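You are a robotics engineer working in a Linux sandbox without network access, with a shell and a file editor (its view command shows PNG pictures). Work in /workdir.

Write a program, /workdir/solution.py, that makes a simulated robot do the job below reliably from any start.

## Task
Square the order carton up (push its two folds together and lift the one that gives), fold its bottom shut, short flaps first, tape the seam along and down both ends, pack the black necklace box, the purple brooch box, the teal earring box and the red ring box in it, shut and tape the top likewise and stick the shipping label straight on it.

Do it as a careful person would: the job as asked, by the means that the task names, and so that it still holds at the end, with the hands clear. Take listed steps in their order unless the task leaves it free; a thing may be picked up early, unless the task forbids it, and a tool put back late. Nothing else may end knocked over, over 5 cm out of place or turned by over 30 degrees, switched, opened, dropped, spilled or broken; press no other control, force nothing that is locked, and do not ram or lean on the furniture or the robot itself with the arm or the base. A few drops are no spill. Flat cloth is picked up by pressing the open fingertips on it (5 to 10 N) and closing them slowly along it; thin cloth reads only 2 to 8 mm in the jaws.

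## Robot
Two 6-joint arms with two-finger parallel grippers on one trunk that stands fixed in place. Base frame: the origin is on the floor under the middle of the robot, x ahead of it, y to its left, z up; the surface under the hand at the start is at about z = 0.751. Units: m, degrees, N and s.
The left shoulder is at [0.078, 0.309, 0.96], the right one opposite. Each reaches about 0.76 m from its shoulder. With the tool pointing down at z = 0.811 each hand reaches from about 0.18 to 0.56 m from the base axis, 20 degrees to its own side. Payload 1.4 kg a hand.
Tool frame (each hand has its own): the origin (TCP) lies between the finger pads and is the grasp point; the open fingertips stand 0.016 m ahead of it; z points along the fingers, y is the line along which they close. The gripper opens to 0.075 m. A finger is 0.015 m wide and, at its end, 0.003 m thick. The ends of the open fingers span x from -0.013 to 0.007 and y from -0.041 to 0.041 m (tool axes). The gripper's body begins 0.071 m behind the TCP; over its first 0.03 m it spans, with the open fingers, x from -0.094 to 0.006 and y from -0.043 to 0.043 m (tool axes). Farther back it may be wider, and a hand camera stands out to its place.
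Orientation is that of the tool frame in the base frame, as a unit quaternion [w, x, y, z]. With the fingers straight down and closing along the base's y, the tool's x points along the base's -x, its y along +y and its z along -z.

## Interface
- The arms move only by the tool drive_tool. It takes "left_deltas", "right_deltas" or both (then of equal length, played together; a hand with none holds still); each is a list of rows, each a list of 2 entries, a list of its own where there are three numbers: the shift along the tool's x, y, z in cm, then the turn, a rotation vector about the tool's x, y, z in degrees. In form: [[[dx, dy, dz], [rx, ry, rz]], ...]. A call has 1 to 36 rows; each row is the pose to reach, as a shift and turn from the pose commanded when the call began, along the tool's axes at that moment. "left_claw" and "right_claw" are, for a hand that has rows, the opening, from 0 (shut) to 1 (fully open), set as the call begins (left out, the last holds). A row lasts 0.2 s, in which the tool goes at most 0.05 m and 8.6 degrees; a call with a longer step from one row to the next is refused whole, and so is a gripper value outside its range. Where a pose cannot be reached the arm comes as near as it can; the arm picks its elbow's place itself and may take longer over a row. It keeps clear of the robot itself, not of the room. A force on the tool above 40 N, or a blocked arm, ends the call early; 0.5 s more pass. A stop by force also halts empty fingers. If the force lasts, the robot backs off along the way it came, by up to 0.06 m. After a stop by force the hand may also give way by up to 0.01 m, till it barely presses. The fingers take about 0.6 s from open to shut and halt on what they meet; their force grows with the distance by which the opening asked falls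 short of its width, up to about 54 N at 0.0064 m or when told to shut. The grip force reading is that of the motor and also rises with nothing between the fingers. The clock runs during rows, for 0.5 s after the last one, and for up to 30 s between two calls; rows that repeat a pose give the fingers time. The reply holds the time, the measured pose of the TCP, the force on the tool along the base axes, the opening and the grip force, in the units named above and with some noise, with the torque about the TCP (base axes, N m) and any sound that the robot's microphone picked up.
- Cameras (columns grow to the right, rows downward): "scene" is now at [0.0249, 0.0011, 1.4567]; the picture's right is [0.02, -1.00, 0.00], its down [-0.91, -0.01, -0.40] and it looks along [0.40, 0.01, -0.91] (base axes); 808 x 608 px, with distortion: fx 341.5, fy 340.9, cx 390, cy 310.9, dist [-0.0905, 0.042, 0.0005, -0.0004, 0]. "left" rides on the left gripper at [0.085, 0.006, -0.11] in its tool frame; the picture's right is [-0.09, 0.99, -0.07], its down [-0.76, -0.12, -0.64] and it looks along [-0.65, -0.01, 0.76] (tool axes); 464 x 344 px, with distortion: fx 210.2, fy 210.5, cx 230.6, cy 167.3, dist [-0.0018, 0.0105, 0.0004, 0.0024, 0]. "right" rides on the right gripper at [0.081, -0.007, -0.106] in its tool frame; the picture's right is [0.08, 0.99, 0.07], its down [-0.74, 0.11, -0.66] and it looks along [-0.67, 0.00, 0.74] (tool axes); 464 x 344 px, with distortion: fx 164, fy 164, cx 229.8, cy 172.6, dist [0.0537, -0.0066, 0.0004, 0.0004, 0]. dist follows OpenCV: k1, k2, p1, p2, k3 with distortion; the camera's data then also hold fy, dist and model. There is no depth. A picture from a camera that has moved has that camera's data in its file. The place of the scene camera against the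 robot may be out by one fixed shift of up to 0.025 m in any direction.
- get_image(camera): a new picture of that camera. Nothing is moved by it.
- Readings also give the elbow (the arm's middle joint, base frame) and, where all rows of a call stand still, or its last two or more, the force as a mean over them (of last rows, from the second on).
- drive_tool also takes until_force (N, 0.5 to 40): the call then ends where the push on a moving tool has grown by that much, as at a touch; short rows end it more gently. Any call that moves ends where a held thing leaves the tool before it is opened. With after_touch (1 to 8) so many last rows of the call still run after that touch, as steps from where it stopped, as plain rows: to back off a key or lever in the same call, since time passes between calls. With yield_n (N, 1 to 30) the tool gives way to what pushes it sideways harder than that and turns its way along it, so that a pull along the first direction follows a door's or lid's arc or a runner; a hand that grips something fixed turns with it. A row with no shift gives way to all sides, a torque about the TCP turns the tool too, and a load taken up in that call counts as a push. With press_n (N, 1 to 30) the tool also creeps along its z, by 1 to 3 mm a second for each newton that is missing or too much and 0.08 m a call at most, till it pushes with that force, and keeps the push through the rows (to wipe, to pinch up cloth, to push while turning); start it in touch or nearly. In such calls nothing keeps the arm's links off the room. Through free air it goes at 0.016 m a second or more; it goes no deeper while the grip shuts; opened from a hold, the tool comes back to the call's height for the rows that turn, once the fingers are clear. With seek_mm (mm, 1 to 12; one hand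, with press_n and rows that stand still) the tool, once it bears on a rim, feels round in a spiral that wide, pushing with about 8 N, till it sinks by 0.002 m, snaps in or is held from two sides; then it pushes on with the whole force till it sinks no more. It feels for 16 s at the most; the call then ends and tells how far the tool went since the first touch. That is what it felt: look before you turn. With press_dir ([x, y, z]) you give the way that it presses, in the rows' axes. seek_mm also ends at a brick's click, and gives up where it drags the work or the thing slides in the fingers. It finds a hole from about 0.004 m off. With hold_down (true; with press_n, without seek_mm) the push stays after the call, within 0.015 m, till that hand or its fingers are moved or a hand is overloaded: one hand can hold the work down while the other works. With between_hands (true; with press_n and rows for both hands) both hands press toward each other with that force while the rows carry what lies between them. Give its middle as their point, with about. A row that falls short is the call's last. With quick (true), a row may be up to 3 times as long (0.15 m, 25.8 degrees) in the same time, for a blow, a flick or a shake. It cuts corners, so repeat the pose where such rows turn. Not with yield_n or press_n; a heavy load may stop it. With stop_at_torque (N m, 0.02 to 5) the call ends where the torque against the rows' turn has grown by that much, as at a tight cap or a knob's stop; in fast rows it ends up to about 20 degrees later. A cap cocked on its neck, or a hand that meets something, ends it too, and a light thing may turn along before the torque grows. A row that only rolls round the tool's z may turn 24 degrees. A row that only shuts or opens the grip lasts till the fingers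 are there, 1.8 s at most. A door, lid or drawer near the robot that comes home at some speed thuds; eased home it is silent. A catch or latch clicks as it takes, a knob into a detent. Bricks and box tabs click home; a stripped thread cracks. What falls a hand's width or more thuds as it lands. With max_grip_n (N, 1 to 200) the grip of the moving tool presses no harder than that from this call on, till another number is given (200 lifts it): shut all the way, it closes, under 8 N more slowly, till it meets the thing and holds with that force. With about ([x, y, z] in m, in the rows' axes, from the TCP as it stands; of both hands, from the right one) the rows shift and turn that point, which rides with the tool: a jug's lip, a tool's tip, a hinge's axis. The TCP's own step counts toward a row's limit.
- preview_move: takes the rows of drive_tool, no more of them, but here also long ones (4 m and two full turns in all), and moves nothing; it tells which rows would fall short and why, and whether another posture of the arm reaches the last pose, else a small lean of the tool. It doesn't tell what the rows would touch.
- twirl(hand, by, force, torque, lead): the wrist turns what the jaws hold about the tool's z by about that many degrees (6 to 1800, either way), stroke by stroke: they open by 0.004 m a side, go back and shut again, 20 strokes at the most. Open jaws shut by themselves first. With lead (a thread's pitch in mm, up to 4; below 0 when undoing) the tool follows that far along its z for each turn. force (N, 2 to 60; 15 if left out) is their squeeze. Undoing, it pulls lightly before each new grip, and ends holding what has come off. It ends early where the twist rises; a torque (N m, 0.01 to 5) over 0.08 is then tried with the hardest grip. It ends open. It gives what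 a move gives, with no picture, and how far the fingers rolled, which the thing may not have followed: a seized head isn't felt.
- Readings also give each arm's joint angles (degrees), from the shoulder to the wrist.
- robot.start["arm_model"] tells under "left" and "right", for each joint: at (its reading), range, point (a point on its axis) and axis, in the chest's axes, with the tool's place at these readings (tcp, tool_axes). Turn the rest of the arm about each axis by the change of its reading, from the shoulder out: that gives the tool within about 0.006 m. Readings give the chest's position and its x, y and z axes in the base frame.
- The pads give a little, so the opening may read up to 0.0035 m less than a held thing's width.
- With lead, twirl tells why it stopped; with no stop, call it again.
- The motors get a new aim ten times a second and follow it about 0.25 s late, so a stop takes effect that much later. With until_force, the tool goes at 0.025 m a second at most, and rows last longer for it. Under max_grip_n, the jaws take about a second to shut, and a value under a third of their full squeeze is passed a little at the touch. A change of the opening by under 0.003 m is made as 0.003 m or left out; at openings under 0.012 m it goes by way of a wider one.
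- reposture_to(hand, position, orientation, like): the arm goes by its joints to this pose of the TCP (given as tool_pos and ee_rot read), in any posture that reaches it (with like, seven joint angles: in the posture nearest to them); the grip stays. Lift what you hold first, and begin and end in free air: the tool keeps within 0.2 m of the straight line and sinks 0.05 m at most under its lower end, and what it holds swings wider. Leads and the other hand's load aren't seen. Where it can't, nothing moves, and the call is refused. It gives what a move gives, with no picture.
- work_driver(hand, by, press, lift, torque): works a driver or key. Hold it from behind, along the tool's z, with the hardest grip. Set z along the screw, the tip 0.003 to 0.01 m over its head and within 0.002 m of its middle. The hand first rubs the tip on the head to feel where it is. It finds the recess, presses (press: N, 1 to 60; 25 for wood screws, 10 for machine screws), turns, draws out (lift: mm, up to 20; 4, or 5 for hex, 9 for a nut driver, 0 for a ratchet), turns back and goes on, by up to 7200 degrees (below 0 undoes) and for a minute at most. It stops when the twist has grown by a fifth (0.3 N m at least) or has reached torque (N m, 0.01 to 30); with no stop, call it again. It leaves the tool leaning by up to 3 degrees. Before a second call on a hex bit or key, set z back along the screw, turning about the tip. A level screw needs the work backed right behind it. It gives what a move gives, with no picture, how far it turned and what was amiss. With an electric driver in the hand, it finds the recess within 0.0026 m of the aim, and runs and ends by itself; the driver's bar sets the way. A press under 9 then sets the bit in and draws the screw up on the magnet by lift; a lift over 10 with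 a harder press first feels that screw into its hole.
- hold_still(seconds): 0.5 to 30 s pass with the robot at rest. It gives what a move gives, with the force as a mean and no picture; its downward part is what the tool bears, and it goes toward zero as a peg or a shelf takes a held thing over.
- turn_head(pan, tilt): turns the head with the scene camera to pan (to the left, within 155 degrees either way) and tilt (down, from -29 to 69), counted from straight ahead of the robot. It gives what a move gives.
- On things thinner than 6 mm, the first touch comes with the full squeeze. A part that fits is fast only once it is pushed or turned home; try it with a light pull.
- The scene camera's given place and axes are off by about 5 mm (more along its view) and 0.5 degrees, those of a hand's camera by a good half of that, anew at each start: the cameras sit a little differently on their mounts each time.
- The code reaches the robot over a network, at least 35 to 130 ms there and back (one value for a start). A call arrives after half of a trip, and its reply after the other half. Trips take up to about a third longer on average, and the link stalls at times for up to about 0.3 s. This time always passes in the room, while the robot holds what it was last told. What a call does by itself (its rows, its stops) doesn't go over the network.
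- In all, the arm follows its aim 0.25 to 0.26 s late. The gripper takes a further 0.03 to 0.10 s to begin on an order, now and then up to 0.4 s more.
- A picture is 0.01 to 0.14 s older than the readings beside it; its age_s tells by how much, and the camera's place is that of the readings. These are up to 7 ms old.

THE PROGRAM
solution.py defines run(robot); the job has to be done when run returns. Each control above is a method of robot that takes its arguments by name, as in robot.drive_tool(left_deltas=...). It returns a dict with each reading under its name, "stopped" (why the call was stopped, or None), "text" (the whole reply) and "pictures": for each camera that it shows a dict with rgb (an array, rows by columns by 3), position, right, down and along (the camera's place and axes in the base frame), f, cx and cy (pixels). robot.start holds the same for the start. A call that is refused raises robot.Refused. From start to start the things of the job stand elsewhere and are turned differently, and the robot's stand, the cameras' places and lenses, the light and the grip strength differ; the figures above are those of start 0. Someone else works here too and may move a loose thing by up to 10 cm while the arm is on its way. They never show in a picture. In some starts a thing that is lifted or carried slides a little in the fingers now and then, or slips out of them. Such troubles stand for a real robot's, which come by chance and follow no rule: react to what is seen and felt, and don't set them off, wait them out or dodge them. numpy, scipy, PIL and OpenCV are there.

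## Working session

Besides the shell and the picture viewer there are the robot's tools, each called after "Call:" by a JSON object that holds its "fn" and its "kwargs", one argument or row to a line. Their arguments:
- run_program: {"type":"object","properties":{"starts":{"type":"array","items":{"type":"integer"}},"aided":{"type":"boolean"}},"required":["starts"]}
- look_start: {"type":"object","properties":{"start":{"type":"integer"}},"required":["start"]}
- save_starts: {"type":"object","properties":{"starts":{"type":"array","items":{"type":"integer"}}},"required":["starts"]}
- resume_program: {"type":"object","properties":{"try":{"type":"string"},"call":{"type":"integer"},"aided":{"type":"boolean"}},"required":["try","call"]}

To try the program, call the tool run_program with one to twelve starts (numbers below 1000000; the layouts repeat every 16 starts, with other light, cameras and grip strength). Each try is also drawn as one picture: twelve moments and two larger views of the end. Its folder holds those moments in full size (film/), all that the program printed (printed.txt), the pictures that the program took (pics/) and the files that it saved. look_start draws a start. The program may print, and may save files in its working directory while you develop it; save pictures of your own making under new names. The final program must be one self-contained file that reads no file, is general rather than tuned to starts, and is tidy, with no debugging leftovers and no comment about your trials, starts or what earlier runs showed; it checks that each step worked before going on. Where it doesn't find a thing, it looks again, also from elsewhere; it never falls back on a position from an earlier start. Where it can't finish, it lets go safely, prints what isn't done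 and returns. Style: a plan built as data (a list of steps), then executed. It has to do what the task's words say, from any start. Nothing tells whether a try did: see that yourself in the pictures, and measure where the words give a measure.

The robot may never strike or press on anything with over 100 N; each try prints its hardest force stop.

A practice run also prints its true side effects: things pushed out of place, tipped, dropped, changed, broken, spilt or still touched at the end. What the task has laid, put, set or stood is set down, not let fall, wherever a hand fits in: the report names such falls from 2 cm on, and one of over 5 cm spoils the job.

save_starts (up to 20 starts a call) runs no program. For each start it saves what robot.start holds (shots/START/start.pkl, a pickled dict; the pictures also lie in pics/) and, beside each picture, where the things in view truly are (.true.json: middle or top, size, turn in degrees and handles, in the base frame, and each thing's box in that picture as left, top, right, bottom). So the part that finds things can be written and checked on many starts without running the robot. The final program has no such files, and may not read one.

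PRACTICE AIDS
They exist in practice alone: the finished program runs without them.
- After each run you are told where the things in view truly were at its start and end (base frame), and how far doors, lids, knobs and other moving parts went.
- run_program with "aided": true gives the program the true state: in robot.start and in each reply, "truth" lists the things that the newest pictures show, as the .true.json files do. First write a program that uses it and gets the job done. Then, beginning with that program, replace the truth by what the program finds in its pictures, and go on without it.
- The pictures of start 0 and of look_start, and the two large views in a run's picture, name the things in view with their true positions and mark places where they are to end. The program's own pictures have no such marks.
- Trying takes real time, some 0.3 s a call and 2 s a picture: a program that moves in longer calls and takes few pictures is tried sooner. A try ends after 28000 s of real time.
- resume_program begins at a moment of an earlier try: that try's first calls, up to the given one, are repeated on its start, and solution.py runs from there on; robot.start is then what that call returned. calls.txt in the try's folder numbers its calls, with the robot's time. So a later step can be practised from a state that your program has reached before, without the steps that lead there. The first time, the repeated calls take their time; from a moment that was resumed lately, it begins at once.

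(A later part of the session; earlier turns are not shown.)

```bash
cd /workdir && cat dev/flaps.py dev/main.py dev/job.py
```

```text
# ---------------------------------------------------------------- shifting the carton and folding its flaps

STRADDLE, HOOK = 0.04, 0.055


def shift_carton(job, goal):
    """Bring the open carton to a place (x, y, yaw) by one of its upright flaps. Without a bottom it would shear if it were drawn."""
    room = job.room
    for _ in range(5):
        c, now = job.carton, job.carton.place
        if (np.abs(goal - now) < [0.01, 0.015, 3.5]).all():
            return

        def state(x, s):
            return c.moved(*(now + s * min(1, x[2]) * (goal - now)))

        def hold(hand, side, way, x, s, up=0.0):
            m = state(x, s)
            along = m.side(side)[1] * way
            return {hand: (m.hinge(side) + (FLAP - 0.013) * m.flap(side)[0] + up * Z + x[1] * along, leaning(along, x[0]))}

        def stretch(how, x):
            return 8 * (1 - x[2]) - min(12, *(job.arm[how[0]].margin(hold(*how, x, *key)[how[0]]) for key in keys))

        def cost(how, x):
            return 5 * max(0, 1 - x[2]) + sum(room.squeeze(hold(*how, x, s, up), 0.03, blocks, snug=np.delete(state(x, s).blocks(), 4 + how[1], 0))
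                                              for s, up in keys)

        blocks, keys = room.blocks(["carton"]), ((0, 0), (0, 0.042), (1, 0), (1, 0.042))
        guesses = sorted(min((stretch(how, x) + abs(x[0] - 25) / 40 + how[1] % 2, how, x) for x in product(range(-45, 76, 10), [0], [1.1, 0.5]))
                         for how in product(HANDS, np.flatnonzero(c.flaps[0] < 20), (1, -1)))
        check(guesses, "the carton has no flap to be drawn by")
        x, _, how = min(((*tune(partial(cost, how), x, [12, 0.012, 0.1], 3, 12), how) for _, how, x in guesses[:3]), key=lambda plan: round(plan[1], 1))
        log('   by', how[0], int(how[1]), how[2], x, '%.1f' % _)
        job.go(how[0], hold(*how, x, 0, 0.042)[how[0]], 0.04)
        job.move(hold(*how, x, 0), step=0.02)
        job.jaws(how[0], 0)
        job.move([hold(*how, x, s, 0.004 if c.flaps[1].min() > 45 else 0.03) for s in np.linspace(0, 1, 7)] + [hold(*how, x, 1)], step=0.02)
        job.jaws(how[0], 0.025)
        job.move(hold(*how, x, 1, 0.042))
        job.expect(state(x, 1))
        job.park(how[0])
        see_carton(job)
    raise Trouble("the carton does not stay where it is put")


def fold_short_flaps(job):
    """Both hands bend the short flaps well past flat, so that they stay down most of the way."""
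    room, c = job.room, job.carton
    sides, most = {"left": 3, "right": 1}, {"left": 138, "right": 130}

    def finger(hand, x, angle, r, off=0.0):
        angle = min(angle, most[hand])
        (run, face), (_, along, out) = c.flap(sides[hand], 0, angle), c.side(sides[hand])
        lean, aside, roll = x[:3] + np.interp(angle, [60, most[hand]], [0, 1]) * x[3:6]
        R = turn(along, lean) @ turn(out, aside) @ turn(Z, roll) @ frame(-Z, x=out)
        return touch(c.hinge(sides[hand]) + r * run + (CARD / 2 + off) * face + x[6] * along, -face, R)

    def fingers(*where):
        return {h: finger(h, x, *where) for h, x in plan.items()}

    ready, blocks, plan = (0, 0.09, 0.015), room.blocks(["carton"]), {}
    keys = [(k, c.folded(0, k[0], 0, k[0]).blocks()) for k in (ready, (0, 0.058), (90, 0.05), (130, 0.05))]
    for hand, usual in (("left", [38, 0, 0, -5, 0, 0, 0]), ("right", [18, 22, -60, -5, -5, 0, 0])):
        plan[hand], _ = tune(lambda x: sum(room.squeeze({**fingers(*k), hand: finger(hand, x, *k)}, 0, blocks, snug=b) for k, b in keys),
                             usual, [8, 10, 20, 6, 6, 10, 0.012], 6, 20)
    for hand in HANDS:
        job.go(hand, fingers(*ready)[hand], 0)
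    job.move([fingers(0, 0.058, 0.015), fingers(0, 0.058)], step=0.02)
    angles = np.r_[8:46:7.5, 55:140:9]
    job.move([fingers(a, np.interp(a, [0, 90], [0.058, 0.05])) for a in angles], step=0.02,
             push={h: [-c.flap(i, 0, a)[1] * 3.5 * min(1, a / 15) for a in angles] for h, i in sides.items()})
    job.move(fingers(120, 0.05), push={h: NONE for h in HANDS})
    job.move([fingers(a, 0.05) for a in (100, 80, 60, 45)] + [fingers(*ready)], step=0.02)
    job.expect(c.folded(0, 70, 0, 70))
    job.park()
    check(see_carton(job, flaps=True).flaps[0, 1::2].min() > 52, "a short flap has not stayed down")


def trap_short_flaps(job):
    """The right hand holds both short flaps flat while the left twists the far long flap over them."""
    room, c = job.room, job.carton
    u, v = c.R[:, 0], c.R[:, 1]

    def pinch(x, angle, off=0.0):
        return c.hinge(2) + (FLAP - 0.014 + off) * c.flap(2, 0, angle)[0] + x[1] * u, turn(u, angle) @ leaning(u, x[0])

    def bar(x, up):
        high = max(0, up - 0.04)
        R = turn(u, x[3] + 250 * high) @ leaning(u, 600 * high - 35)
        return c.p + (DEPTH / 2 - 0.008 + up) * Z - 0.054 * u + x[2] * v - R @ [-0.008, 0, TIP[2]], R

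    blocks, near_flap = room.blocks(["carton"]), c.blocks()[4:5]
    x, _ = tune(lambda x: sum(room.squeeze({"left": pinch(x, a, off), "right": bar(x, up)}, 0, blocks, snug=near_flap)
                              for a, off, up in ((0, 0.045, 0.09), (0, 0, 0.04), (34, 0, 0))) + room.squeeze({"left": pinch(x, 70)}, 0, blocks),
                [78, -0.08, 0, 14], [5, 0.003, 0.004, 4], 4, 15)
    job.go("left", pinch(x, 0, 0.045), 0.034)
    job.move({"left": pinch(x, 0)})
    job.jaws("left", 0)
    job.go("right", bar(x, 0.09), 0)
    job.move({"right": [bar(x, 0.04), bar(x, 0)]}, step=0.01, push={"right": [NONE, -2 * Z]})
    job.bear(right=np.clip(job.arm["right"].felt[2], -5.5, -1) * Z)
    job.move({"left": [pinch(x, a) for a in (5, 10, 15, 20, 27, 34)]}, push={"left": -4 * Z})
    job.move({"right": [bar(x, 0.04), bar(x, 0.09)]}, push={"right": [NONE] * 2})
    job.expect(c.folded(0, 85, 34, 85))
    job.park("right")
    job.move({"left": [pinch(x, a) for a in (42, 51, 60, 70)]})
    job.move({"left": [pinch(x, 52), pinch(x, 36)]}, step=0.008, push={"left": NONE})
    job.jaws("left", 0.025)
    job.move({"left": pinch(x, 36, 0.04)})
    job.expect(c.folded(0, 85, 34, 85))
    job.park()
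    flaps = see_carton(job, flaps=True).flaps[0]
    check(flaps[2] > 20 and flaps[1::2].min() > 76, "the far long flap does not hold the short ones down")


def fold_long_flaps(job):
    """Fold both long flaps flat. The left hand ends up holding them, a finger on each.

    While the near flap is pushed over, the left hand has one finger on the far flap and one behind the far wall.
    """
    room, c = job.room, job.carton
    u, v = c.R[:, 0], c.R[:, 1]

    def spot(side, along, angle, r, off=0.0):
        run, face = c.flap(side, 0, angle)
        return c.hinge(side) + r * run + (CARD / 2 + off) * face + along * u

    def near(x, angle, *where):
        return touch(spot(0, -0.005, angle, *where), -c.flap(0, 0, angle)[1], turn(u, x[0]) @ turn(Z, x[1]) @ leaning(u, x[2]))

    def hook(x, *where):
        R = turn(u, -28) @ leaning(u, x[3])
        return spot(2, -0.005, *where) - R @ [0.007, -HOOK / 2, TIP[2]], R

    def astride(x, *where):
        R = turn(Z, x[5]) @ leaning(u, x[4])
        return spot(2, -0.048, *where) - R @ [0.007, STRADDLE / 2, TIP[2]], R

    def fold(hand, finger, side, angles, reach, backing):
        more, other = NONE, other_hand(hand)
        for angle in angles:
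            force = more - min(5, (angle - c.flaps[0, side]) / (3 + 2 * side)) * c.flap(side, 0, angle)[1]
            job.move({hand: finger(x, angle, reach - angle / 6500), other: job.arm[other].aim}, step=0.007,
                     push={hand: force, other: backing - 0.8 * (force @ v) * v})
            more = np.clip(more + job.arm[hand].felt - force, -2.5, 2.5)

    blocks = room.blocks(["carton"])
    keys = [(left, a, b, c.folded(a[0], 90, b[0], 90).blocks()) for left, a, b in (
        (hook, (0, 0.012, 0.02), (30, 0.05, 0.02)), (hook, (0, 0.06), (90, 0.04)), (hook, (90, 0.046), (90, 0.046)),
        (astride, (90, 0.046), (46, 0.085, 0.02)), (astride, (90, 0.046), (90, 0.054)))]
    x, _ = tune(lambda x: sum(room.squeeze({"left": left(x, *b), "right": near(x, *a)}, {"left": HOOK if left is hook else STRADDLE, "right": 0},
                                           blocks, snug=shape) for left, a, b, shape in keys),
                [42, 0, -8, 50, 52, -5], [8, 15, 10, 10, 10, 10], 5, 20)
    job.go("left", hook(x, c.flaps[0, 2], 0.05, 0.025), HOOK)
    job.go("right", near(x, 0, 0.02, 0.025), 0)
    job.move({"left": hook(x, c.flaps[0, 2], 0.048), "right": near(x, 0, 0.012)})
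    fold("left", hook, 2, (50, 70, 90), 0.053, NONE)
    job.move({"left": hook(x, 90, 0.047), "right": [near(x, 0, 0.012, 0.006), near(x, min(0, c.flaps[0, 0]), 0.06, 0.004)]}, step=0.015,
             push={"left": -7 * Z, "right": [NONE] * 2})
    fold("right", near, 0, (14, 28, 43, 58, 75, 90), 0.06, -7 * Z)
    pin = near(x, 90, 0.046)
    job.move({"left": [hook(x, 65, 0.043), hook(x, 46, 0.05), hook(x, 46, 0.07, 0.02)], "right": pin}, step=0.015,
             push={"left": [NONE] * 3, "right": [-8 * Z] * 3})
    job.move({"left": [astride(x, 46, 0.085, 0.02), astride(x, 46, 0.055)]}, step=0.012, claws={"left": STRADDLE / FULL_GAP})
    angles = (55, 65, 75, 83, 90)
    job.move({"left": [astride(x, a, 0.054) for a in angles]}, step=0.007, push={"left": [-c.flap(2, 0, a)[1] * (a - 46) / 9 for a in angles]})
    job.bear(left=-14 * Z, right=NONE)
    job.move({"right": [raised(pin, 0.015), near(x, 90, -0.02, 0.05)]})
    job.expect(c.folded(90, 90, 90, 90))
    job.park("right")
    check(see_carton(job, flaps=True).flaps[0, ::2].min() > 82, "a long flap has got away")


# ---------------------------------------------------------------- the plan


def place_carton(job, usual):
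    """Bring the standing carton to its usual place, or as far round the right shoulder from there as it takes to be free."""
    shoulder = job.arm["right"].kin.base * LEVEL
    places = {swing: shoulder + turn(Z, swing) @ (usual - shoulder) + swing * Z for swing in range(-12, 25, 2)}
    shift_carton(job, places[min(places, key=lambda swing: job.crowding(job.carton.moved(*places[swing]), want=0.04) + abs(swing) / 40)])


def check_square(job):
    check(abs(job.carton.skew - 89) < 6, "the carton is not square")


def check_shut(job):
    check(see_carton(job, flaps=True).flaps[0].min() > 84, "the tape does not hold the flaps")


def let_go(job):
    """After trouble: put back what is held and take the hands off everything."""
    rig, room = job.rig, job.room
    for hand in ("right", "left"):
        arm, taken_at = job.arm[hand], room.taken_at.get(hand)
        with suppress(Trouble, rig.robot.Refused):
            job.bear(**{hand: NONE})
        with suppress(Trouble, rig.robot.Refused):
            if taken_at:
                rig.swing({hand: arm.want + LIFT}, step=0.015)
                job.go(hand, raised(taken_at, 0.06))
                job.move({hand: taken_at}, step=0.012)
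        room.drop(hand)
        arm.weight, arm.at = 0.0, TIP
        with suppress(Trouble, rig.robot.Refused):
            job.jaws(hand, arm.gap + 0.015, max_grip_n=200)
            rig.swing({hand: arm.want + LIFT}, step=0.02)
    for hand in ("right", "left", "right"):
        with suppress(Trouble, rig.robot.Refused):
            job.park(hand)


SHUTTING = [fold_short_flaps, trap_short_flaps, fold_long_flaps, take_gun, tape_seam, put_gun_back, check_shut]
PLAN = [("find the things", [look_around]),
        ("open the flat carton", [place_flat_carton, open_carton]),
        ("square the carton up", [stand_carton_up, square_carton, partial(place_carton, usual=FOR_THE_BOTTOM), check_square]),
        ("shut and tape its bottom", [partial(place_carton, usual=FOR_THE_BOTTOM), *SHUTTING]),
        ("turn it over", [turn_carton_over]),
        *((f"pack the {name}", [partial(place_carton, usual=FOR_PACKING), partial(pack_box, name=name)]) for name in BOXES),
        ("shut and tape its top", [partial(place_carton, usual=FOR_THE_TOP), *SHUTTING]),
        ("stick the shipping label on it", [stick_label]),
        ("leave the tape gun as it lay", [straighten_gun])]


# ---------------------------------------------------------------- the job's state and common moves

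DOWN = frame(-Z, x=-X)
LEVEL = np.array([1.0, 1.0, 0.0])
NONE = np.zeros(3)
PARK = {"left": np.array([25.0, 0, 95, 70, 0, 0]), "right": np.array([-45.0, 0, 95, 70, 0, 0])}
LIFT = np.array([0.0, -9, 0, 9, 0, 0])

# The carton's places (x, y, yaw) at which both arms have the most reach to spare.
FOR_THE_BOTTOM, FOR_PACKING, FOR_THE_TOP = (0.42, -0.195, -49), (0.415, -0.32, -83), (0.458, -0.21, -48)


def bearing(v):
    return math.degrees(math.atan2(v[1], v[0]))


def other_hand(hand):
    return HANDS[1 - HANDS.index(hand)]


def raised(pose, by):
    return pose[0] + by * Z, pose[1]


def backed(pose, by):
    return pose[0] - by * pose[1][:, 2], pose[1]


def leaning(way, pitch):
    """Axes of a hand that points down and, by some degrees, along a level direction."""
    return turn(cross(way, Z), pitch) @ frame(-Z, x=-way)


def touch(point, toward, R, gap=0.0):
    """The pose in which the fingertips' foremost corner in a direction lies at a point."""
    n = np.tanh(8 * toward @ R)
    return point - R @ [0.0075 * n[0] - 0.0005, (gap / 2 + 0.003) * n[1], TIP[2]], R


class Job:
    """The robot, what it knows of the room, and the moves that all steps share."""

    def __init__(self, robot):
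        self.rig = Rig(robot)
        self.arm = self.rig.arm
        self.room = self.carton = self.gun = self.gun_home = self.held = None
        self.boxes, self.tries = {}, 0

    def move(self, goals, **options):
        """Straight moves, given as poses by hand or as a list of such."""
        if isinstance(goals, list):
            goals = {h: [g[h] for g in goals] for h in goals[0]}
        push = {h: self.arm[h].push for h in goals}
        stopped = self.rig.line(goals, **options)
        if stopped and "left the tool" in stopped and not any(len(self.room.load[h]) for h in goals):
            push.update(options.get("push", {}))
            goals, push = ({h: v[-1] if isinstance(v, list) else v for h, v in by_hand.items()} for by_hand in (goals, push))
            stopped = self.rig.line(goals, **{**options, "push": push})
        check(not stopped, f"a move was stopped ({stopped})")

    def go(self, hand, goal, gap=None):
        self.room.go(hand, goal, None if gap is None else gap / FULL_GAP)

    def jaws(self, hands, gap, **options):
        self.rig.grip({h: gap / FULL_GAP for h in ([hands] if isinstance(hands, str) else hands)}, **options)

    def bear(self, **forces):
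        """Change what the hands push with, where they are."""
        self.move({h: self.arm[h].aim for h in forces}, rest=2, push=forces)

    def park(self, *hands):
        for hand in hands or HANDS:
            if np.abs(self.arm[hand].want - PARK[hand]).max() > 3:
                self.go(hand, PARK[hand])

    def heard(self, sound):
        return sound in self.rig.reply["text"].partition("heard")[2].partition("\n")[0]

    def expect(self, carton):
        self.carton = carton
        self.room.things["carton"] = carton.blocks()
        return carton

    def note(self, name, thing):
        self.boxes[name] = thing
        self.room.things[name] = thing.blocks()
        return thing

    def crowding(self, thing, name="carton", want=0.03):
        """How near a thing would come to the others: 0 with room to spare, 4 in touch."""
        return 4 * max(0, 1 - self.room.space(filled(thing.blocks(), 0.04), name).min() / want) ** 2
```

```bash
cd /workdir && cat dev/rig.py dev/room.py
```

```text
class Trouble(Exception):
    """A step cannot go on."""


def check(fine, otherwise):
    if not fine:
        raise Trouble(otherwise)


def blend(a, b, s):
    return a[0] + s * (b[0] - a[0]), from_rotvec(s * rotvec(b[1] @ a[1].T)) @ a[1]


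def apart(a, b):
    return np.linalg.norm(a[0] - b[0]), math.degrees(math.acos(min(1, (np.sum(a[1] * b[1]) - 1) / 2)))


class Arm:
    """One arm: its readings, what they mean in the room, and what to command to get somewhere.

    The joints have zero errors, sag and play (so the tool is not where it is read), and they
    stick (so the reading trails the command). Both are taken out here.
    """

    USUAL = np.array([0.0, 10, 95, 75, 0, 0])
    SAG = np.array([0.0, 0.045, 0.04, 0.5, 0.45, 0.0])
    PLAY = np.array([0.14, 0.03, 0.03, 0.03, 0.05, 0.05])
    STICK = np.array([0.24, 0.2, 0.21, 0.33, 0.36, 0.42])
    STICK_PER_NM = np.array([0.03, 0.066, 0.07, 0.15, 0.25, 0.2])
    GIVE = np.degrees(1 / np.array([80.0, 80, 80, 10, 10, 10]))

    def __init__(self, hand, start):
        self.hand = hand
        self.kin = Kinematics(hand)
        self.zero, self.shift = np.zeros(6), np.zeros(3)
        self.stick = np.ones(6)
        self.way = np.zeros(6)
        self.push, self.at = np.zeros(3), TIP
        self.weight, self.weight_at = 0.0, TIP
        self.read(start)
        model = start.get("arm_model")
        self.want = self.kin.from_reading(model[hand]["at"]) if model else self.q
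        self.sent = self.kin.pose(self.want)
        self.claw = self.gap / FULL_GAP

    def read(self, reply):
        h = self.hand
        self.q = self.kin.from_reading(reply[h + "_joint angles"])
        self.force = np.array(reply.get(h + "_mean force", reply[h + "_wrist_force"]), float)
        self.gap = reply[h + "_finger_gap"]

    def set_errors(self, zero, shift):
        """The joints' zero errors, and by how much the tool is misplaced in the usual posture."""
        self.zero = zero
        self.shift = shift + self.kin.pose(self.USUAL)[0] - self.kin.pose(self.USUAL + zero)[0]

    def true_pose(self, q, way):
        p, R = self.kin.pose(q + self.zero + self.SAG * self.kin.weight(q) - self.PLAY * way)
        return p + self.shift, R

    @property
    def pose(self):
        """Where the tool is."""
        return self.true_pose(self.bent, self.way)

    @property
    def bent(self):
        return self.q - self.SAG * self.strain(self.q, self.push)

    def strain(self, q, push):
        """Joint torques that bear the load and make the point `at` of the tool exert a force."""
        return self.levers(q, self.at) @ push + self.levers(q, self.weight_at)[:, 2] * self.weight

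    def levers(self, q, point):
        p, R = self.kin.pose(q + self.zero)
        return self.kin.jacobian(q + self.zero, p + R @ point)[:3].T

    @property
    def felt(self):
        """The force that the point `at` exerts, judged by how far the joints give."""
        lag = self.lag(self.q)
        torque = (self.kin.joints(*self.sent) - self.q - 0.7 * self.way * lag) / self.GIVE - self.strain(self.q, np.zeros(3))
        trust = self.GIVE / lag
        return np.linalg.lstsq(self.levers(self.q, self.at) * trust[:, None], torque * trust, rcond=None)[0]

    @property
    def aim(self):
        """Where the tool was told to be."""
        return self.true_pose(self.want, 0)

    def joints(self, pose):
        """The reading at which the tool truly has this pose."""
        q = self.kin.joints(pose[0] - self.shift, pose[1])
        if q[2] < self.kin.BEND:
            raise Trouble(f"the {self.hand} arm is too short for a move")
        return q - self.zero - self.SAG * self.kin.weight(q)

    def margin(self, pose):
        return self.kin.margin(pose[0] - self.shift, pose[1], self.zero)

    def lag(self, q):
        return self.stick * (self.STICK + self.STICK_PER_NM * np.abs(self.kin.weight(q) - self.strain(q, self.push)))

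    def ahead(self, q, push):
        """The joint angles to command so that the soft joints come to q while the tool pushes."""
        return q + (self.GIVE + self.SAG) * self.strain(q, push)

    def commands(self, path, pushes=None):
        """Poses to command so that the readings follow a path of joint angles while the tool pushes."""
        poses = []
        for q, self.push in zip(path, pushes or [self.push] * len(path)):
            self.way = np.clip(self.way + (q - self.want) / 0.08, -1, 1)
            self.want = q
            lead = self.ahead(q, self.push) + self.way * (self.lag(q) + self.PLAY)
            check(np.maximum(self.kin.LOW - q, q - self.kin.HIGH).max() < 4, f"a joint of the {self.hand} arm would pass its end")
            poses.append(self.kin.pose(np.clip(lead, self.kin.LOW + 0.3, self.kin.HIGH - 0.3)))
        return poses


class Rig:
    """Moves of both arms, given as true poses in the base frame."""

    def __init__(self, robot):
        self.robot = robot
        self.arm = {h: Arm(h, robot.start) for h in HANDS}
        self.mount = {c: np.zeros(6) for c in ("scene",) + HANDS}
        self.reply = robot.start
        self.seat = {h: self.camera_seat(h, robot.start) for h in HANDS if h in robot.start.get("pictures", ())}

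    @staticmethod
    def camera_seat(hand, start):
        """The tool's pose in the axes of its camera."""
        view, axes = View(start["pictures"][hand]), Rot.from_quat(np.roll(start[hand + "_ee_rot"], -1)).as_matrix()
        return (start[hand + "_tool_pos"] - view.p) @ view.R, view.R.T @ axes

    def take(self, reply):
        self.reply = reply
        for arm in self.arm.values():
            arm.read(reply)
        return reply

    def send(self, poses, claws, **options):
        """One call of drive_tool. Returns why it was stopped, or None."""
        for h, path in poses.items():
            p0, R0 = self.arm[h].sent
            options[h + "_deltas"] = [[(100 * R0.T @ (p - p0)).tolist(), rotvec(R0.T @ R).tolist()] for p, R in path]
            if h in claws:
                options[h + "_claw"] = self.arm[h].claw = float(np.clip(claws[h], 0, 1))
            if any(d > 0.049 or a > 8.5 for d, a in map(apart, [(p0, R0)] + path, path)):
                options["quick"] = True
        reply = self.take(self.robot.drive_tool(**options))
        for h, path in poses.items():
            self.arm[h].sent = path[-1]
        after_call(self, options, reply)
        stopped = reply["stopped"] or ("out of reach" in reply["text"] and "out of reach") or None
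        if stopped:
            for h in poses:
                self.regain(h)
        return stopped

    def regain(self, hand):
        """After a stop the commanded pose is unknown: command the present one afresh."""
        arm = self.arm[hand]
        arm.want, arm.way, arm.push = arm.q, np.zeros(6), np.zeros(3)
        arm.sent = arm.kin.pose(arm.q)
        try:
            self.take(self.robot.reposture_to(hand=hand, position=arm.sent[0].tolist(), orientation=to_quat(arm.sent[1]),
                                              like=list(self.reply[hand + "_joint angles"])))
            after_call(self, {hand + "_deltas": 0}, self.reply)
        except self.robot.Refused as e:
            log("regain refused", e)

    def play(self, paths, claws=None, push=None, **options):
        """Follow lists of joint angles, one per row."""
        n = max(len(path) for path in paths.values())
        before = {h: (self.arm[h].want, self.arm[h].way, self.arm[h].push) for h in paths}
        try:
            poses = {h: self.arm[h].commands(list(path) + [path[-1]] * (n - len(path)), (push or {}).get(h)) for h, path in paths.items()}
        except Trouble:
            for h, state in before.items():
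                self.arm[h].want, self.arm[h].way, self.arm[h].push = state
            raise
        for i in range(0, n, 36):
            stopped = self.send({h: path[i:i + 36] for h, path in poses.items()}, {} if i else claws or {}, **options)
            if stopped:
                return stopped
        return None

    def line(self, goals, step=0.025, claws=None, rest=0, spin=7.5, push=None, **options):
        """Straight moves through lists of poses; the hands pass their k-th poses together.

        push gives the force that a hand exerts at each pose, or at the last one.
        """
        goals = {h: g if isinstance(g, list) else [g] for h, g in goals.items()}
        legs = max(len(g) for g in goals.values())
        goals = {h: [self.arm[h].aim] + g + g[-1:] * (legs - len(g)) for h, g in goals.items()}
        rows = [max(1, *(math.ceil(max(d / step, a / spin) - 0.05) for d, a in (apart(*g[k:k + 2]) for g in goals.values())))
                for k in range(legs)]
        marks = [(k, (i + 1) / n) for k, n in enumerate(rows) for i in range(n)] + [(legs - 1, 1.0)] * rest
        paths = {h: [self.arm[h].joints(blend(g[k], g[k + 1], s)) for k, s in marks] for h, g in goals.items()}
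        pushes = {}
        for h, force in (push or {}).items():
            if isinstance(force, list):
                force = [self.arm[h].push] + force
                pushes[h] = [force[k] + s * (force[k + 1] - force[k]) for k, s in marks]
            else:
                pushes[h] = list(np.linspace(self.arm[h].push, force, len(marks) + 1)[1:])
        return self.play(paths, claws, pushes, **options)

    def swing(self, goals, claws=None, step=0.05, spin=16):
        """Moves through free air that are straight in the joints; goals are poses or joint angles."""
        goals = {h: g if isinstance(g, list) else [g] for h, g in goals.items()}
        paths = {h: [self.arm[h].want] for h in goals}
        for k in range(max(len(g) for g in goals.values())):
            to = {h: g[min(k, len(g) - 1)] for h, g in goals.items()}
            to = {h: self.arm[h].joints(g) if isinstance(g, tuple) else g for h, g in to.items()}
            n = 1
            for h in goals:
                poses = [self.arm[h].kin.pose(q) for q in np.linspace(paths[h][-1], to[h], 7)]
                n = max(n, *(math.ceil(6 * max(d / step, a / spin)) for d, a in map(apart, poses, poses[1:])))
            for h in goals:
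                paths[h] += list(np.linspace(paths[h][-1], to[h], n + 1)[1:])
        return self.play({h: path[1:] for h, path in paths.items()}, claws)

    def settle(self, *hands, within=0.0012, tries=2):
        """In free air, take out what sticking joints have left of the last move."""
        for _ in range(tries):
            poses = {}
            for h in hands:
                arm = self.arm[h]
                miss = arm.want + arm.PLAY * arm.way - arm.q
                if np.linalg.norm(arm.kin.pose(arm.q + miss)[0] - arm.kin.pose(arm.q)[0]) > within:
                    lag, lead = arm.lag(arm.q), arm.kin.joints(*arm.sent) - arm.q
                    moving = np.abs(miss) > 0.08
                    way = np.sign(miss)
                    lead = np.where(moving, miss + np.where(lead * way > 0.6 * lag, lead, 0.85 * way * lag), lead)
                    poses[h] = [arm.kin.pose(np.clip(arm.q + np.clip(lead, -2.5, 2.5), arm.kin.LOW + 0.3, arm.kin.HIGH - 0.3))]
            if not poses or self.send(poses, {}):
                return

    def grip(self, claws, rows=1, **options):
        return self.send({h: [self.arm[h].sent] * rows for h in claws}, claws, **options)

    def look(self, camera):
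        """A picture, with the camera's place put right."""
        reply = self.robot.get_image(camera=camera)
        view = View(reply["pictures"][camera])
        view.camera = camera
        if camera in HANDS:
            arm, (p, R) = self.arm[camera], self.seat[camera]
            arm.q = arm.kin.joints(view.p + view.R @ p, view.R @ R)
            view.reading = arm.q, arm.bent, arm.way
        self.correct(view)
        after_look(self, view, reply)
        return view

    def correct(self, view):
        p, R = view.given
        slip = self.mount[view.camera]
        p, R = p + R @ slip[:3], R @ from_rotvec(slip[3:])
        if view.camera in HANDS:
            arm, (q, bent, way) = self.arm[view.camera], view.reading
            (p0, R0), (p1, R1) = arm.kin.pose(q), arm.true_pose(bent, way)
            p, R = p1 + R1 @ R0.T @ (p - p0), R1 @ R0.T @ R
            view.tool = p1, R1
        view.p, view.R = p, R


# ---------------------------------------------------------------- shapes and clearances


def block(centre, axes, size):
    """A box as one row of numbers: middle, axes, half sizes."""
    return np.r_[centre, np.ravel(axes), np.asarray(size) / 2]


def distances(points, blocks):
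    """Distance of each point from the nearest block; below zero inside one."""
    axes = blocks[:, 3:12].reshape(-1, 3, 3)
    over = np.abs(points @ axes - np.einsum("ni,nij->nj", blocks[:, :3], axes)[:, None]) - blocks[:, None, 12:]
    outside = np.maximum(over, 0)
    return (np.sqrt(np.einsum("nmi,nmi->nm", outside, outside)) + np.minimum(over.max(2), 0)).min(0)


def skin(sections, spacing=0.011):
    """Points on a body given by its sections (z, x from, x to, y from, y to)."""
    points = []
    for a, b in zip(sections, sections[1:]):
        for z, x0, x1, y0, y1 in np.linspace(a, b, math.ceil(np.abs(np.subtract(a, b)).max() / spacing) + 1):
            xs, ys = (np.linspace(lo, hi, math.ceil((hi - lo) / spacing) + 1) for lo, hi in ((x0, x1), (y0, y1)))
            points += [(x, y, z) for x in xs for y in ys if x in (x0, x1) or y in (y0, y1)]
    return np.unique(np.round(points, 5), axis=0)


FINGER = skin([(0.015, -0.008, 0.007, 0, 0.003), (0, -0.02, 0.007, 0, 0.006), (-0.02, -0.04, 0.007, 0, 0.012),
               (-0.038, -0.06, 0.007, 0, 0.021), (-0.052, -0.095, 0.007, 0, 0.03)])
PALM = skin([(-0.057, -0.095, 0.007, -0.045, 0.045), (-0.085, -0.095, 0.007, -0.045, 0.045)], 0.016)
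KNOBS = np.array([(-0.044, 0, z, 0.031) for z in (-0.1, -0.125, -0.15, -0.175)]
                 + [(x, 0, -0.122, 0.012) for x in (0, 0.02, 0.04, 0.06)] + [(0.095, 0, -0.123, 0.021)])


def hand_balls(pose, gap):
    """The gripper and its camera as balls (x, y, z, radius)."""
    finger = FINGER + [0, gap / 2, 0]
    points = np.vstack([finger, finger * [1, -1, 1], PALM])
    balls = np.vstack([np.c_[points, np.zeros(len(points))], KNOBS])
    balls[:, :3] = balls[:, :3] @ pose[1].T + pose[0]
    return balls


def link_balls(kin, q):
    """Upper arm, forearm and wrist as balls."""
    shoulder, elbow, pitch, wrist, _, _ = kin.links(q)
    across = turn(Z, q[0])[:, 1]
    corner = elbow + 0.06 * turn(across, kin.BEND - 90) @ unit(pitch - elbow)
    motor = wrist + 0.063 * cross(wrist - pitch, across) / kin.WRIST
    return np.vstack([np.linspace(np.r_[a, ra], np.r_[b, rb], n) for a, ra, b, rb, n in (
        ((shoulder + elbow) / 2, 0.04, elbow, 0.05, 4), (corner, 0.045, pitch, 0.04, 8), (pitch, 0.042, motor, 0.032, 3),
        (wrist, 0.032, motor, 0.032, 3), (motor, 0.032, motor + (pitch - wrist) * 0.6, 0.036, 2))])


def filled(blocks, spacing=0.025):
    """Points all over some blocks."""
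    points = []
    for b in blocks:
        grid = np.meshgrid(*(np.linspace(-h, h, math.ceil(2 * h / spacing) + 1) if h > 0.002 else [0] for h in b[12:]))
        points.append(b[:3] + np.reshape(grid, (3, -1)).T @ b[3:12].reshape(3, 3).T)
    return np.vstack(points)


def tune(cost, usual, spread, rounds=7, batch=30):
    """The values near the usual ones for which a cost is least, and that cost."""
    usual, spread = np.array(usual, float), np.array(spread, float)
    dice = np.random.default_rng(0)
    tried = [(cost(usual), np.zeros(len(usual)))]
    width = np.full(len(usual), 1.2)
    for k in range(rounds if tried[0][0] > 0.02 else 0):
        for _ in range(batch if k else 2 * batch):
            x = tried[dice.integers(min(len(tried), 4)) if k else 0][1] + width * dice.standard_normal(len(usual))
            if k == 0 or 0.1 * x @ x < tried[3][0]:
                tried.append((cost(usual + x * spread) + 0.1 * x @ x, x))
        tried.sort(key=lambda t: t[0])
        width = 0.4 * width + 0.4 * np.std([x for _, x in tried[:6]], 0)
    total, x = tried[0]
    return usual + x * spread, total - 0.1 * x @ x


class Room:
    """What stands around, and moves that keep clear of it."""

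    def __init__(self, rig, level):
        self.rig, self.level = rig, level
        self.things = {"table": [block([0.9, 0, level - 0.1], np.eye(3), [1.6, 3, 0.2])],
                       "robot": [block([0.035, 0, 0.85], np.eye(3), [0.25, 0.87, 0.106]),
                                 block([-0.04, 0, 1.2], np.eye(3), [0.08, 0.08, 0.62]),
                                 block([0.02, 0, 1.46], np.eye(3), [0.14, 0.16, 0.12])]}
        self.load, self.taken_at = {h: np.zeros((0, 3)) for h in HANDS}, {}

    def blocks(self, skip=()):
        return np.vstack([b for name, b in self.things.items() if name not in skip])

    def space(self, points, name):
        """How far some points of a thing lie from all others, which count as reaching down through the table."""
        blocks = self.blocks([name, "table"])
        blocks[:, [2, 14]] += [-0.1, 0.1]
        return distances(points.reshape(-1, 3), blocks).reshape(points.shape[:-1])

    def carry(self, hand, name):
        """From now on a thing rides with a hand."""
        p, R = self.taken_at[hand] = self.rig.arm[hand].pose
        self.load[hand] = (filled(self.things.pop(name)) - p) @ R

    def drop(self, hand):
        self.load[hand] = np.zeros((0, 3))
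        self.taken_at.pop(hand, None)

    def balls(self, hand, q, gap=None):
        arm = self.rig.arm[hand]
        p, R = pose = arm.true_pose(q, 0)
        load = self.load[hand] @ R.T + p
        return np.vstack([link_balls(arm.kin, q + arm.zero) + np.r_[arm.shift, 0], np.c_[load, np.zeros(len(load))],
                          hand_balls(pose, arm.gap if gap is None else gap)])

    @staticmethod
    def between(a, b):
        """Clearance between two arms, beyond what the robot itself insists on."""
        a, b = (s[(s[:, 3] > 0) | (np.arange(len(s)) % 3 == 0)] for s in (a, b))
        ra, rb = (s[:, 3] + 0.03 * (s[:, 3] >= 0.04) for s in (a, b))
        return (cdist(a[:, :3], b[:, :3]) - ra[:, None] - rb).min() - 0.012

    def other(self, hand):
        hand = HANDS[1 - HANDS.index(hand)]
        return self.balls(hand, self.rig.arm[hand].want)

    def squeeze(self, poses, gap, blocks, want=0.02, snug=None):
        """How awkward some hands' poses are: 0 with room and reach to spare, about 4 with none.

        The whole arm should keep `want` from the blocks; `snug` ones may be near the fingertips.
        """
        cost, shapes = 0.0, []
        for hand, pose in poses.items():
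            arm = self.rig.arm[hand]
            spare = arm.margin(pose)
            cost += 4 * max(0, 1 - spare / 12) ** 2
            if spare <= 0:
                cost += 8
                continue
            balls = self.balls(hand, arm.joints(pose), gap[hand] if isinstance(gap, dict) else gap)
            shapes.append(balls)
            cost += 4 * max(0, 1 - (distances(balls[:, :3], blocks) - balls[:, 3]).min() / want) ** 2
            if snug is not None:
                behind = np.clip(np.abs((balls[:, :3] - pose[0]) @ pose[1][:, 2] - TIP[2]) / 4 - 0.007, -0.005, 0.012)
                cost += 4 * max(0, (behind + balls[:, 3] - distances(balls[:, :3], snug)).max() / 0.012) ** 2
        if len(shapes) == 2:
            cost += 4 * max(0, 1 - self.between(*shapes) / 0.025) ** 2
        return cost

    def route(self, hand, goal, gap, want=0.03):
        """Joint angles to pass on a clear way to the goal; where no wide way is found, on a narrow one."""
        arm, blocks, other = self.rig.arm[hand], self.blocks(), self.other(hand)

        def clearance(q):
            balls = self.balls(hand, q, gap)
            return min((distances(balls[:, :3], blocks) - balls[:, 3]).min(), self.between(balls, other))

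        def length(a, b):
            return np.linalg.norm((a - b) * [0.008, 0.008, 0.007, 0.0045, 0.0035, 0.0025])

        ends = [(q, clearance(q) - 0.003) for q in (arm.want, goal)]

        def clear(a, b):
            n = 2 + int(length(a, b) / 0.025)
            for s in sorted(np.arange(1, n + 1), key=lambda i: -(i & -i) - n * (i == n)):
                q = a + (b - a) * s / n
                if clearance(q) < min(want, *(c + 3 * want * length(q, e) for e, c in ends)):
                    return False
            return True

        if clear(arm.want, goal):
            return [goal]
        dice = np.random.default_rng(0)
        trees = [[arm.want]], [[goal]]
        for tree in trees:
            p, R = arm.true_pose(tree[0][0], 0)
            for up in (0.03, 0.07, 0.12):
                if arm.margin((p + up * Z, R)) > 1 and clear(tree[-1][-1], arm.joints((p + up * Z, R))):
                    tree.append(tree[-1] + [arm.joints((p + up * Z, R))])
        found = [a + b[::-1] for a, b in product(*trees) if clear(a[-1], b[-1])]
        for k in range(0 if found else 600):
            q = arm.want + dice.random() * (goal - arm.want) + [0, -8, -4, 0, 0, 0]
            q = np.clip(q + dice.standard_normal(6) * min(12 + k / 8, 35), arm.kin.LOW + 10, arm.kin.HIGH - 10)
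            links = []
            for tree in trees:
                near = min(tree, key=lambda chain: length(chain[-1], q) + 0.05 * len(chain))
                for stop in (q, near[-1] + (q - near[-1]) * min(0.5, 0.08 / length(q, near[-1]))):
                    if stop[2] > 20 and clear(near[-1], stop):
                        tree.append(near + [stop])
                        links += [tree[-1]] if stop is q else []
                        break
            if len(links) == 2:
                found.append(links[0] + links[1][-2::-1])
                if len(found) == 5:
                    break
        if not found:
            check(want > 0.01, f"the {hand} arm finds no clear way")
            return self.route(hand, goal, gap, 0.005)
        return min(found, key=lambda chain: sum(map(length, chain, chain[1:])))[1:]

    def go(self, hand, goal, claw=None):
        """Through free air to a pose or to joint angles."""
        arm = self.rig.arm[hand]
        goal = arm.joints(goal) if isinstance(goal, tuple) else np.array(goal, float)
        gap = max(arm.gap, FULL_GAP * (claw or 0))
        for _ in range(2):
            step = 0.035 if len(self.load[hand]) else 0.05
            if not self.rig.swing({hand: self.route(hand, goal, gap)}, {} if claw is None else {hand: claw}, step):
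                return
        raise Trouble(f"the {hand} arm was stopped on its way")


# ---------------------------------------------------------------- the things of the job

LENGTH, WIDTH, DEPTH, FLAP, CARD = 0.21, 0.145, 0.095, 0.073, 0.003
LABEL, FEEDER = (0.114, 0.076, 0.0), (0.118, 0.12, 0.075)
BOXES = {"black necklace box": (0.125, 0.042, 0.028), "purple brooch box": (0.085, 0.054, 0.032),
         "teal earring box": (0.07, 0.05, 0.03), "red ring box": (0.048, 0.048, 0.04)}


class Block:
    """A box, the label or its feeder."""

    def __init__(self, p, R, size):
        self.p, self.R, self.size = np.array(p, float), R, np.array(size)

    def blocks(self):
        return np.array([block(self.p, self.R, self.size)])


class Carton:
    """The carton's place and shape.

    Its x runs along the long walls and its z toward the end being worked on (end 0).
    Sides 0 and 2 are the long ones. Flap angles count inward from straight on.
    """

    def __init__(self, p, R, skew=90.0, flaps=0.0):
        self.p, self.R, self.skew = np.array(p, float), R, skew
        self.flaps = np.zeros((2, 4)) + flaps

    @property
    def place(self):
        return np.array([*self.p[:2], bearing(self.R[:, 0])])

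    @property
    def lid(self):
        """The middle of the shut flaps' upper face."""
        return self.p + (DEPTH / 2 + 0.002) * Z

    def moved(self, x, y, yaw):
        return Carton([x, y, self.p[2]], turn(Z, yaw - bearing(self.R[:, 0])) @ self.R, self.skew, self.flaps)

    def folded(self, *angles):
        return Carton(self.p, self.R, self.skew, [angles, self.flaps[1]])

    def sheared(self, skew):
        """With the walls at another angle, side 0 staying where it is."""
        new = Carton(self.p, self.R, skew, self.flaps)
        return Carton(self.p + self.corners()[0] - new.corners()[0], self.R, skew, self.flaps)

    def corners(self):
        """The middles of the four creases between the walls; 0 and 2 are the two folds."""
        u, d = self.R[:, 0] * LENGTH / 2, self.R @ turn(Z, self.skew)[:, 0] * WIDTH / 2
        return self.p + np.array([-u - d, u - d, u + d, d - u])

    def side(self, i):
        """The middle of a wall's inner face, the way it runs and the way out."""
        corners = self.corners()
        a, b = corners[i % 4], corners[(i + 1) % 4]
        along = unit(b - a)
        return (a + b) / 2, along, cross(along, self.R[:, 2])

    def hinge(self, i, end=0):
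        middle, _, out = self.side(i)
        return middle + out * CARD / 2 + self.R[:, 2] * (1 - 2 * end) * (DEPTH / 2 - 0.0035 * (i % 2))

    def flap(self, i, end=0, angle=None):
        """The way from a flap's hinge to its free edge, and the way its outer face looks."""
        a = math.radians(self.flaps[end, i] if angle is None else angle)
        up, out = self.R[:, 2] * (1 - 2 * end), self.side(i)[2]
        return up * math.cos(a) - out * math.sin(a), up * math.sin(a) + out * math.cos(a)

    def blocks(self):
        """Four walls, the four flaps of end 0, the four of end 1."""
        walls, flaps = [], [[], []]
        for i in range(4):
            middle, along, out = self.side(i)
            span = (LENGTH, WIDTH)[i % 2]
            walls.append(block(middle + out * CARD / 2, np.c_[along, self.R[:, 2], out], [span, DEPTH - 0.007 * (i % 2), CARD]))
            for end in (0, 1):
                run, face = self.flap(i, end)
                flaps[end].append(block(self.hinge(i, end) + run * FLAP / 2, np.c_[along, run, face], [span - 0.005, FLAP, CARD]))
        return np.array(walls + flaps[0] + flaps[1])


class Gun:
    """The tape gun. Its origin is the middle of the roll; x runs from the handle to the nose, z to the hub."""

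    ROLLER, TEETH, HANDLE = np.array([0.1025, -0.0585, 0]), np.array([0.093, -0.033, 0]), np.array([-0.125, -0.025, 0])
    HUB, GROOVE = np.array([0, 0, 0.025]), 0.035

    def __init__(self, p, R):
        self.p, self.R = p, R

    def at(self, local):
        return self.p + local @ self.R.T

    def blocks(self):
        return np.array([block(self.at(self.HANDLE), self.R, [0.135, 0.024, 0.04]),
                         block(self.at([0.072, -0.035, 0]), self.R @ turn(Z, -38), [0.1, 0.034, 0.058])]
                        + [block(self.p, self.R @ turn(Z, a), [0.105, 0.052, 0.058]) for a in (0, 45, 90, 135)])
```

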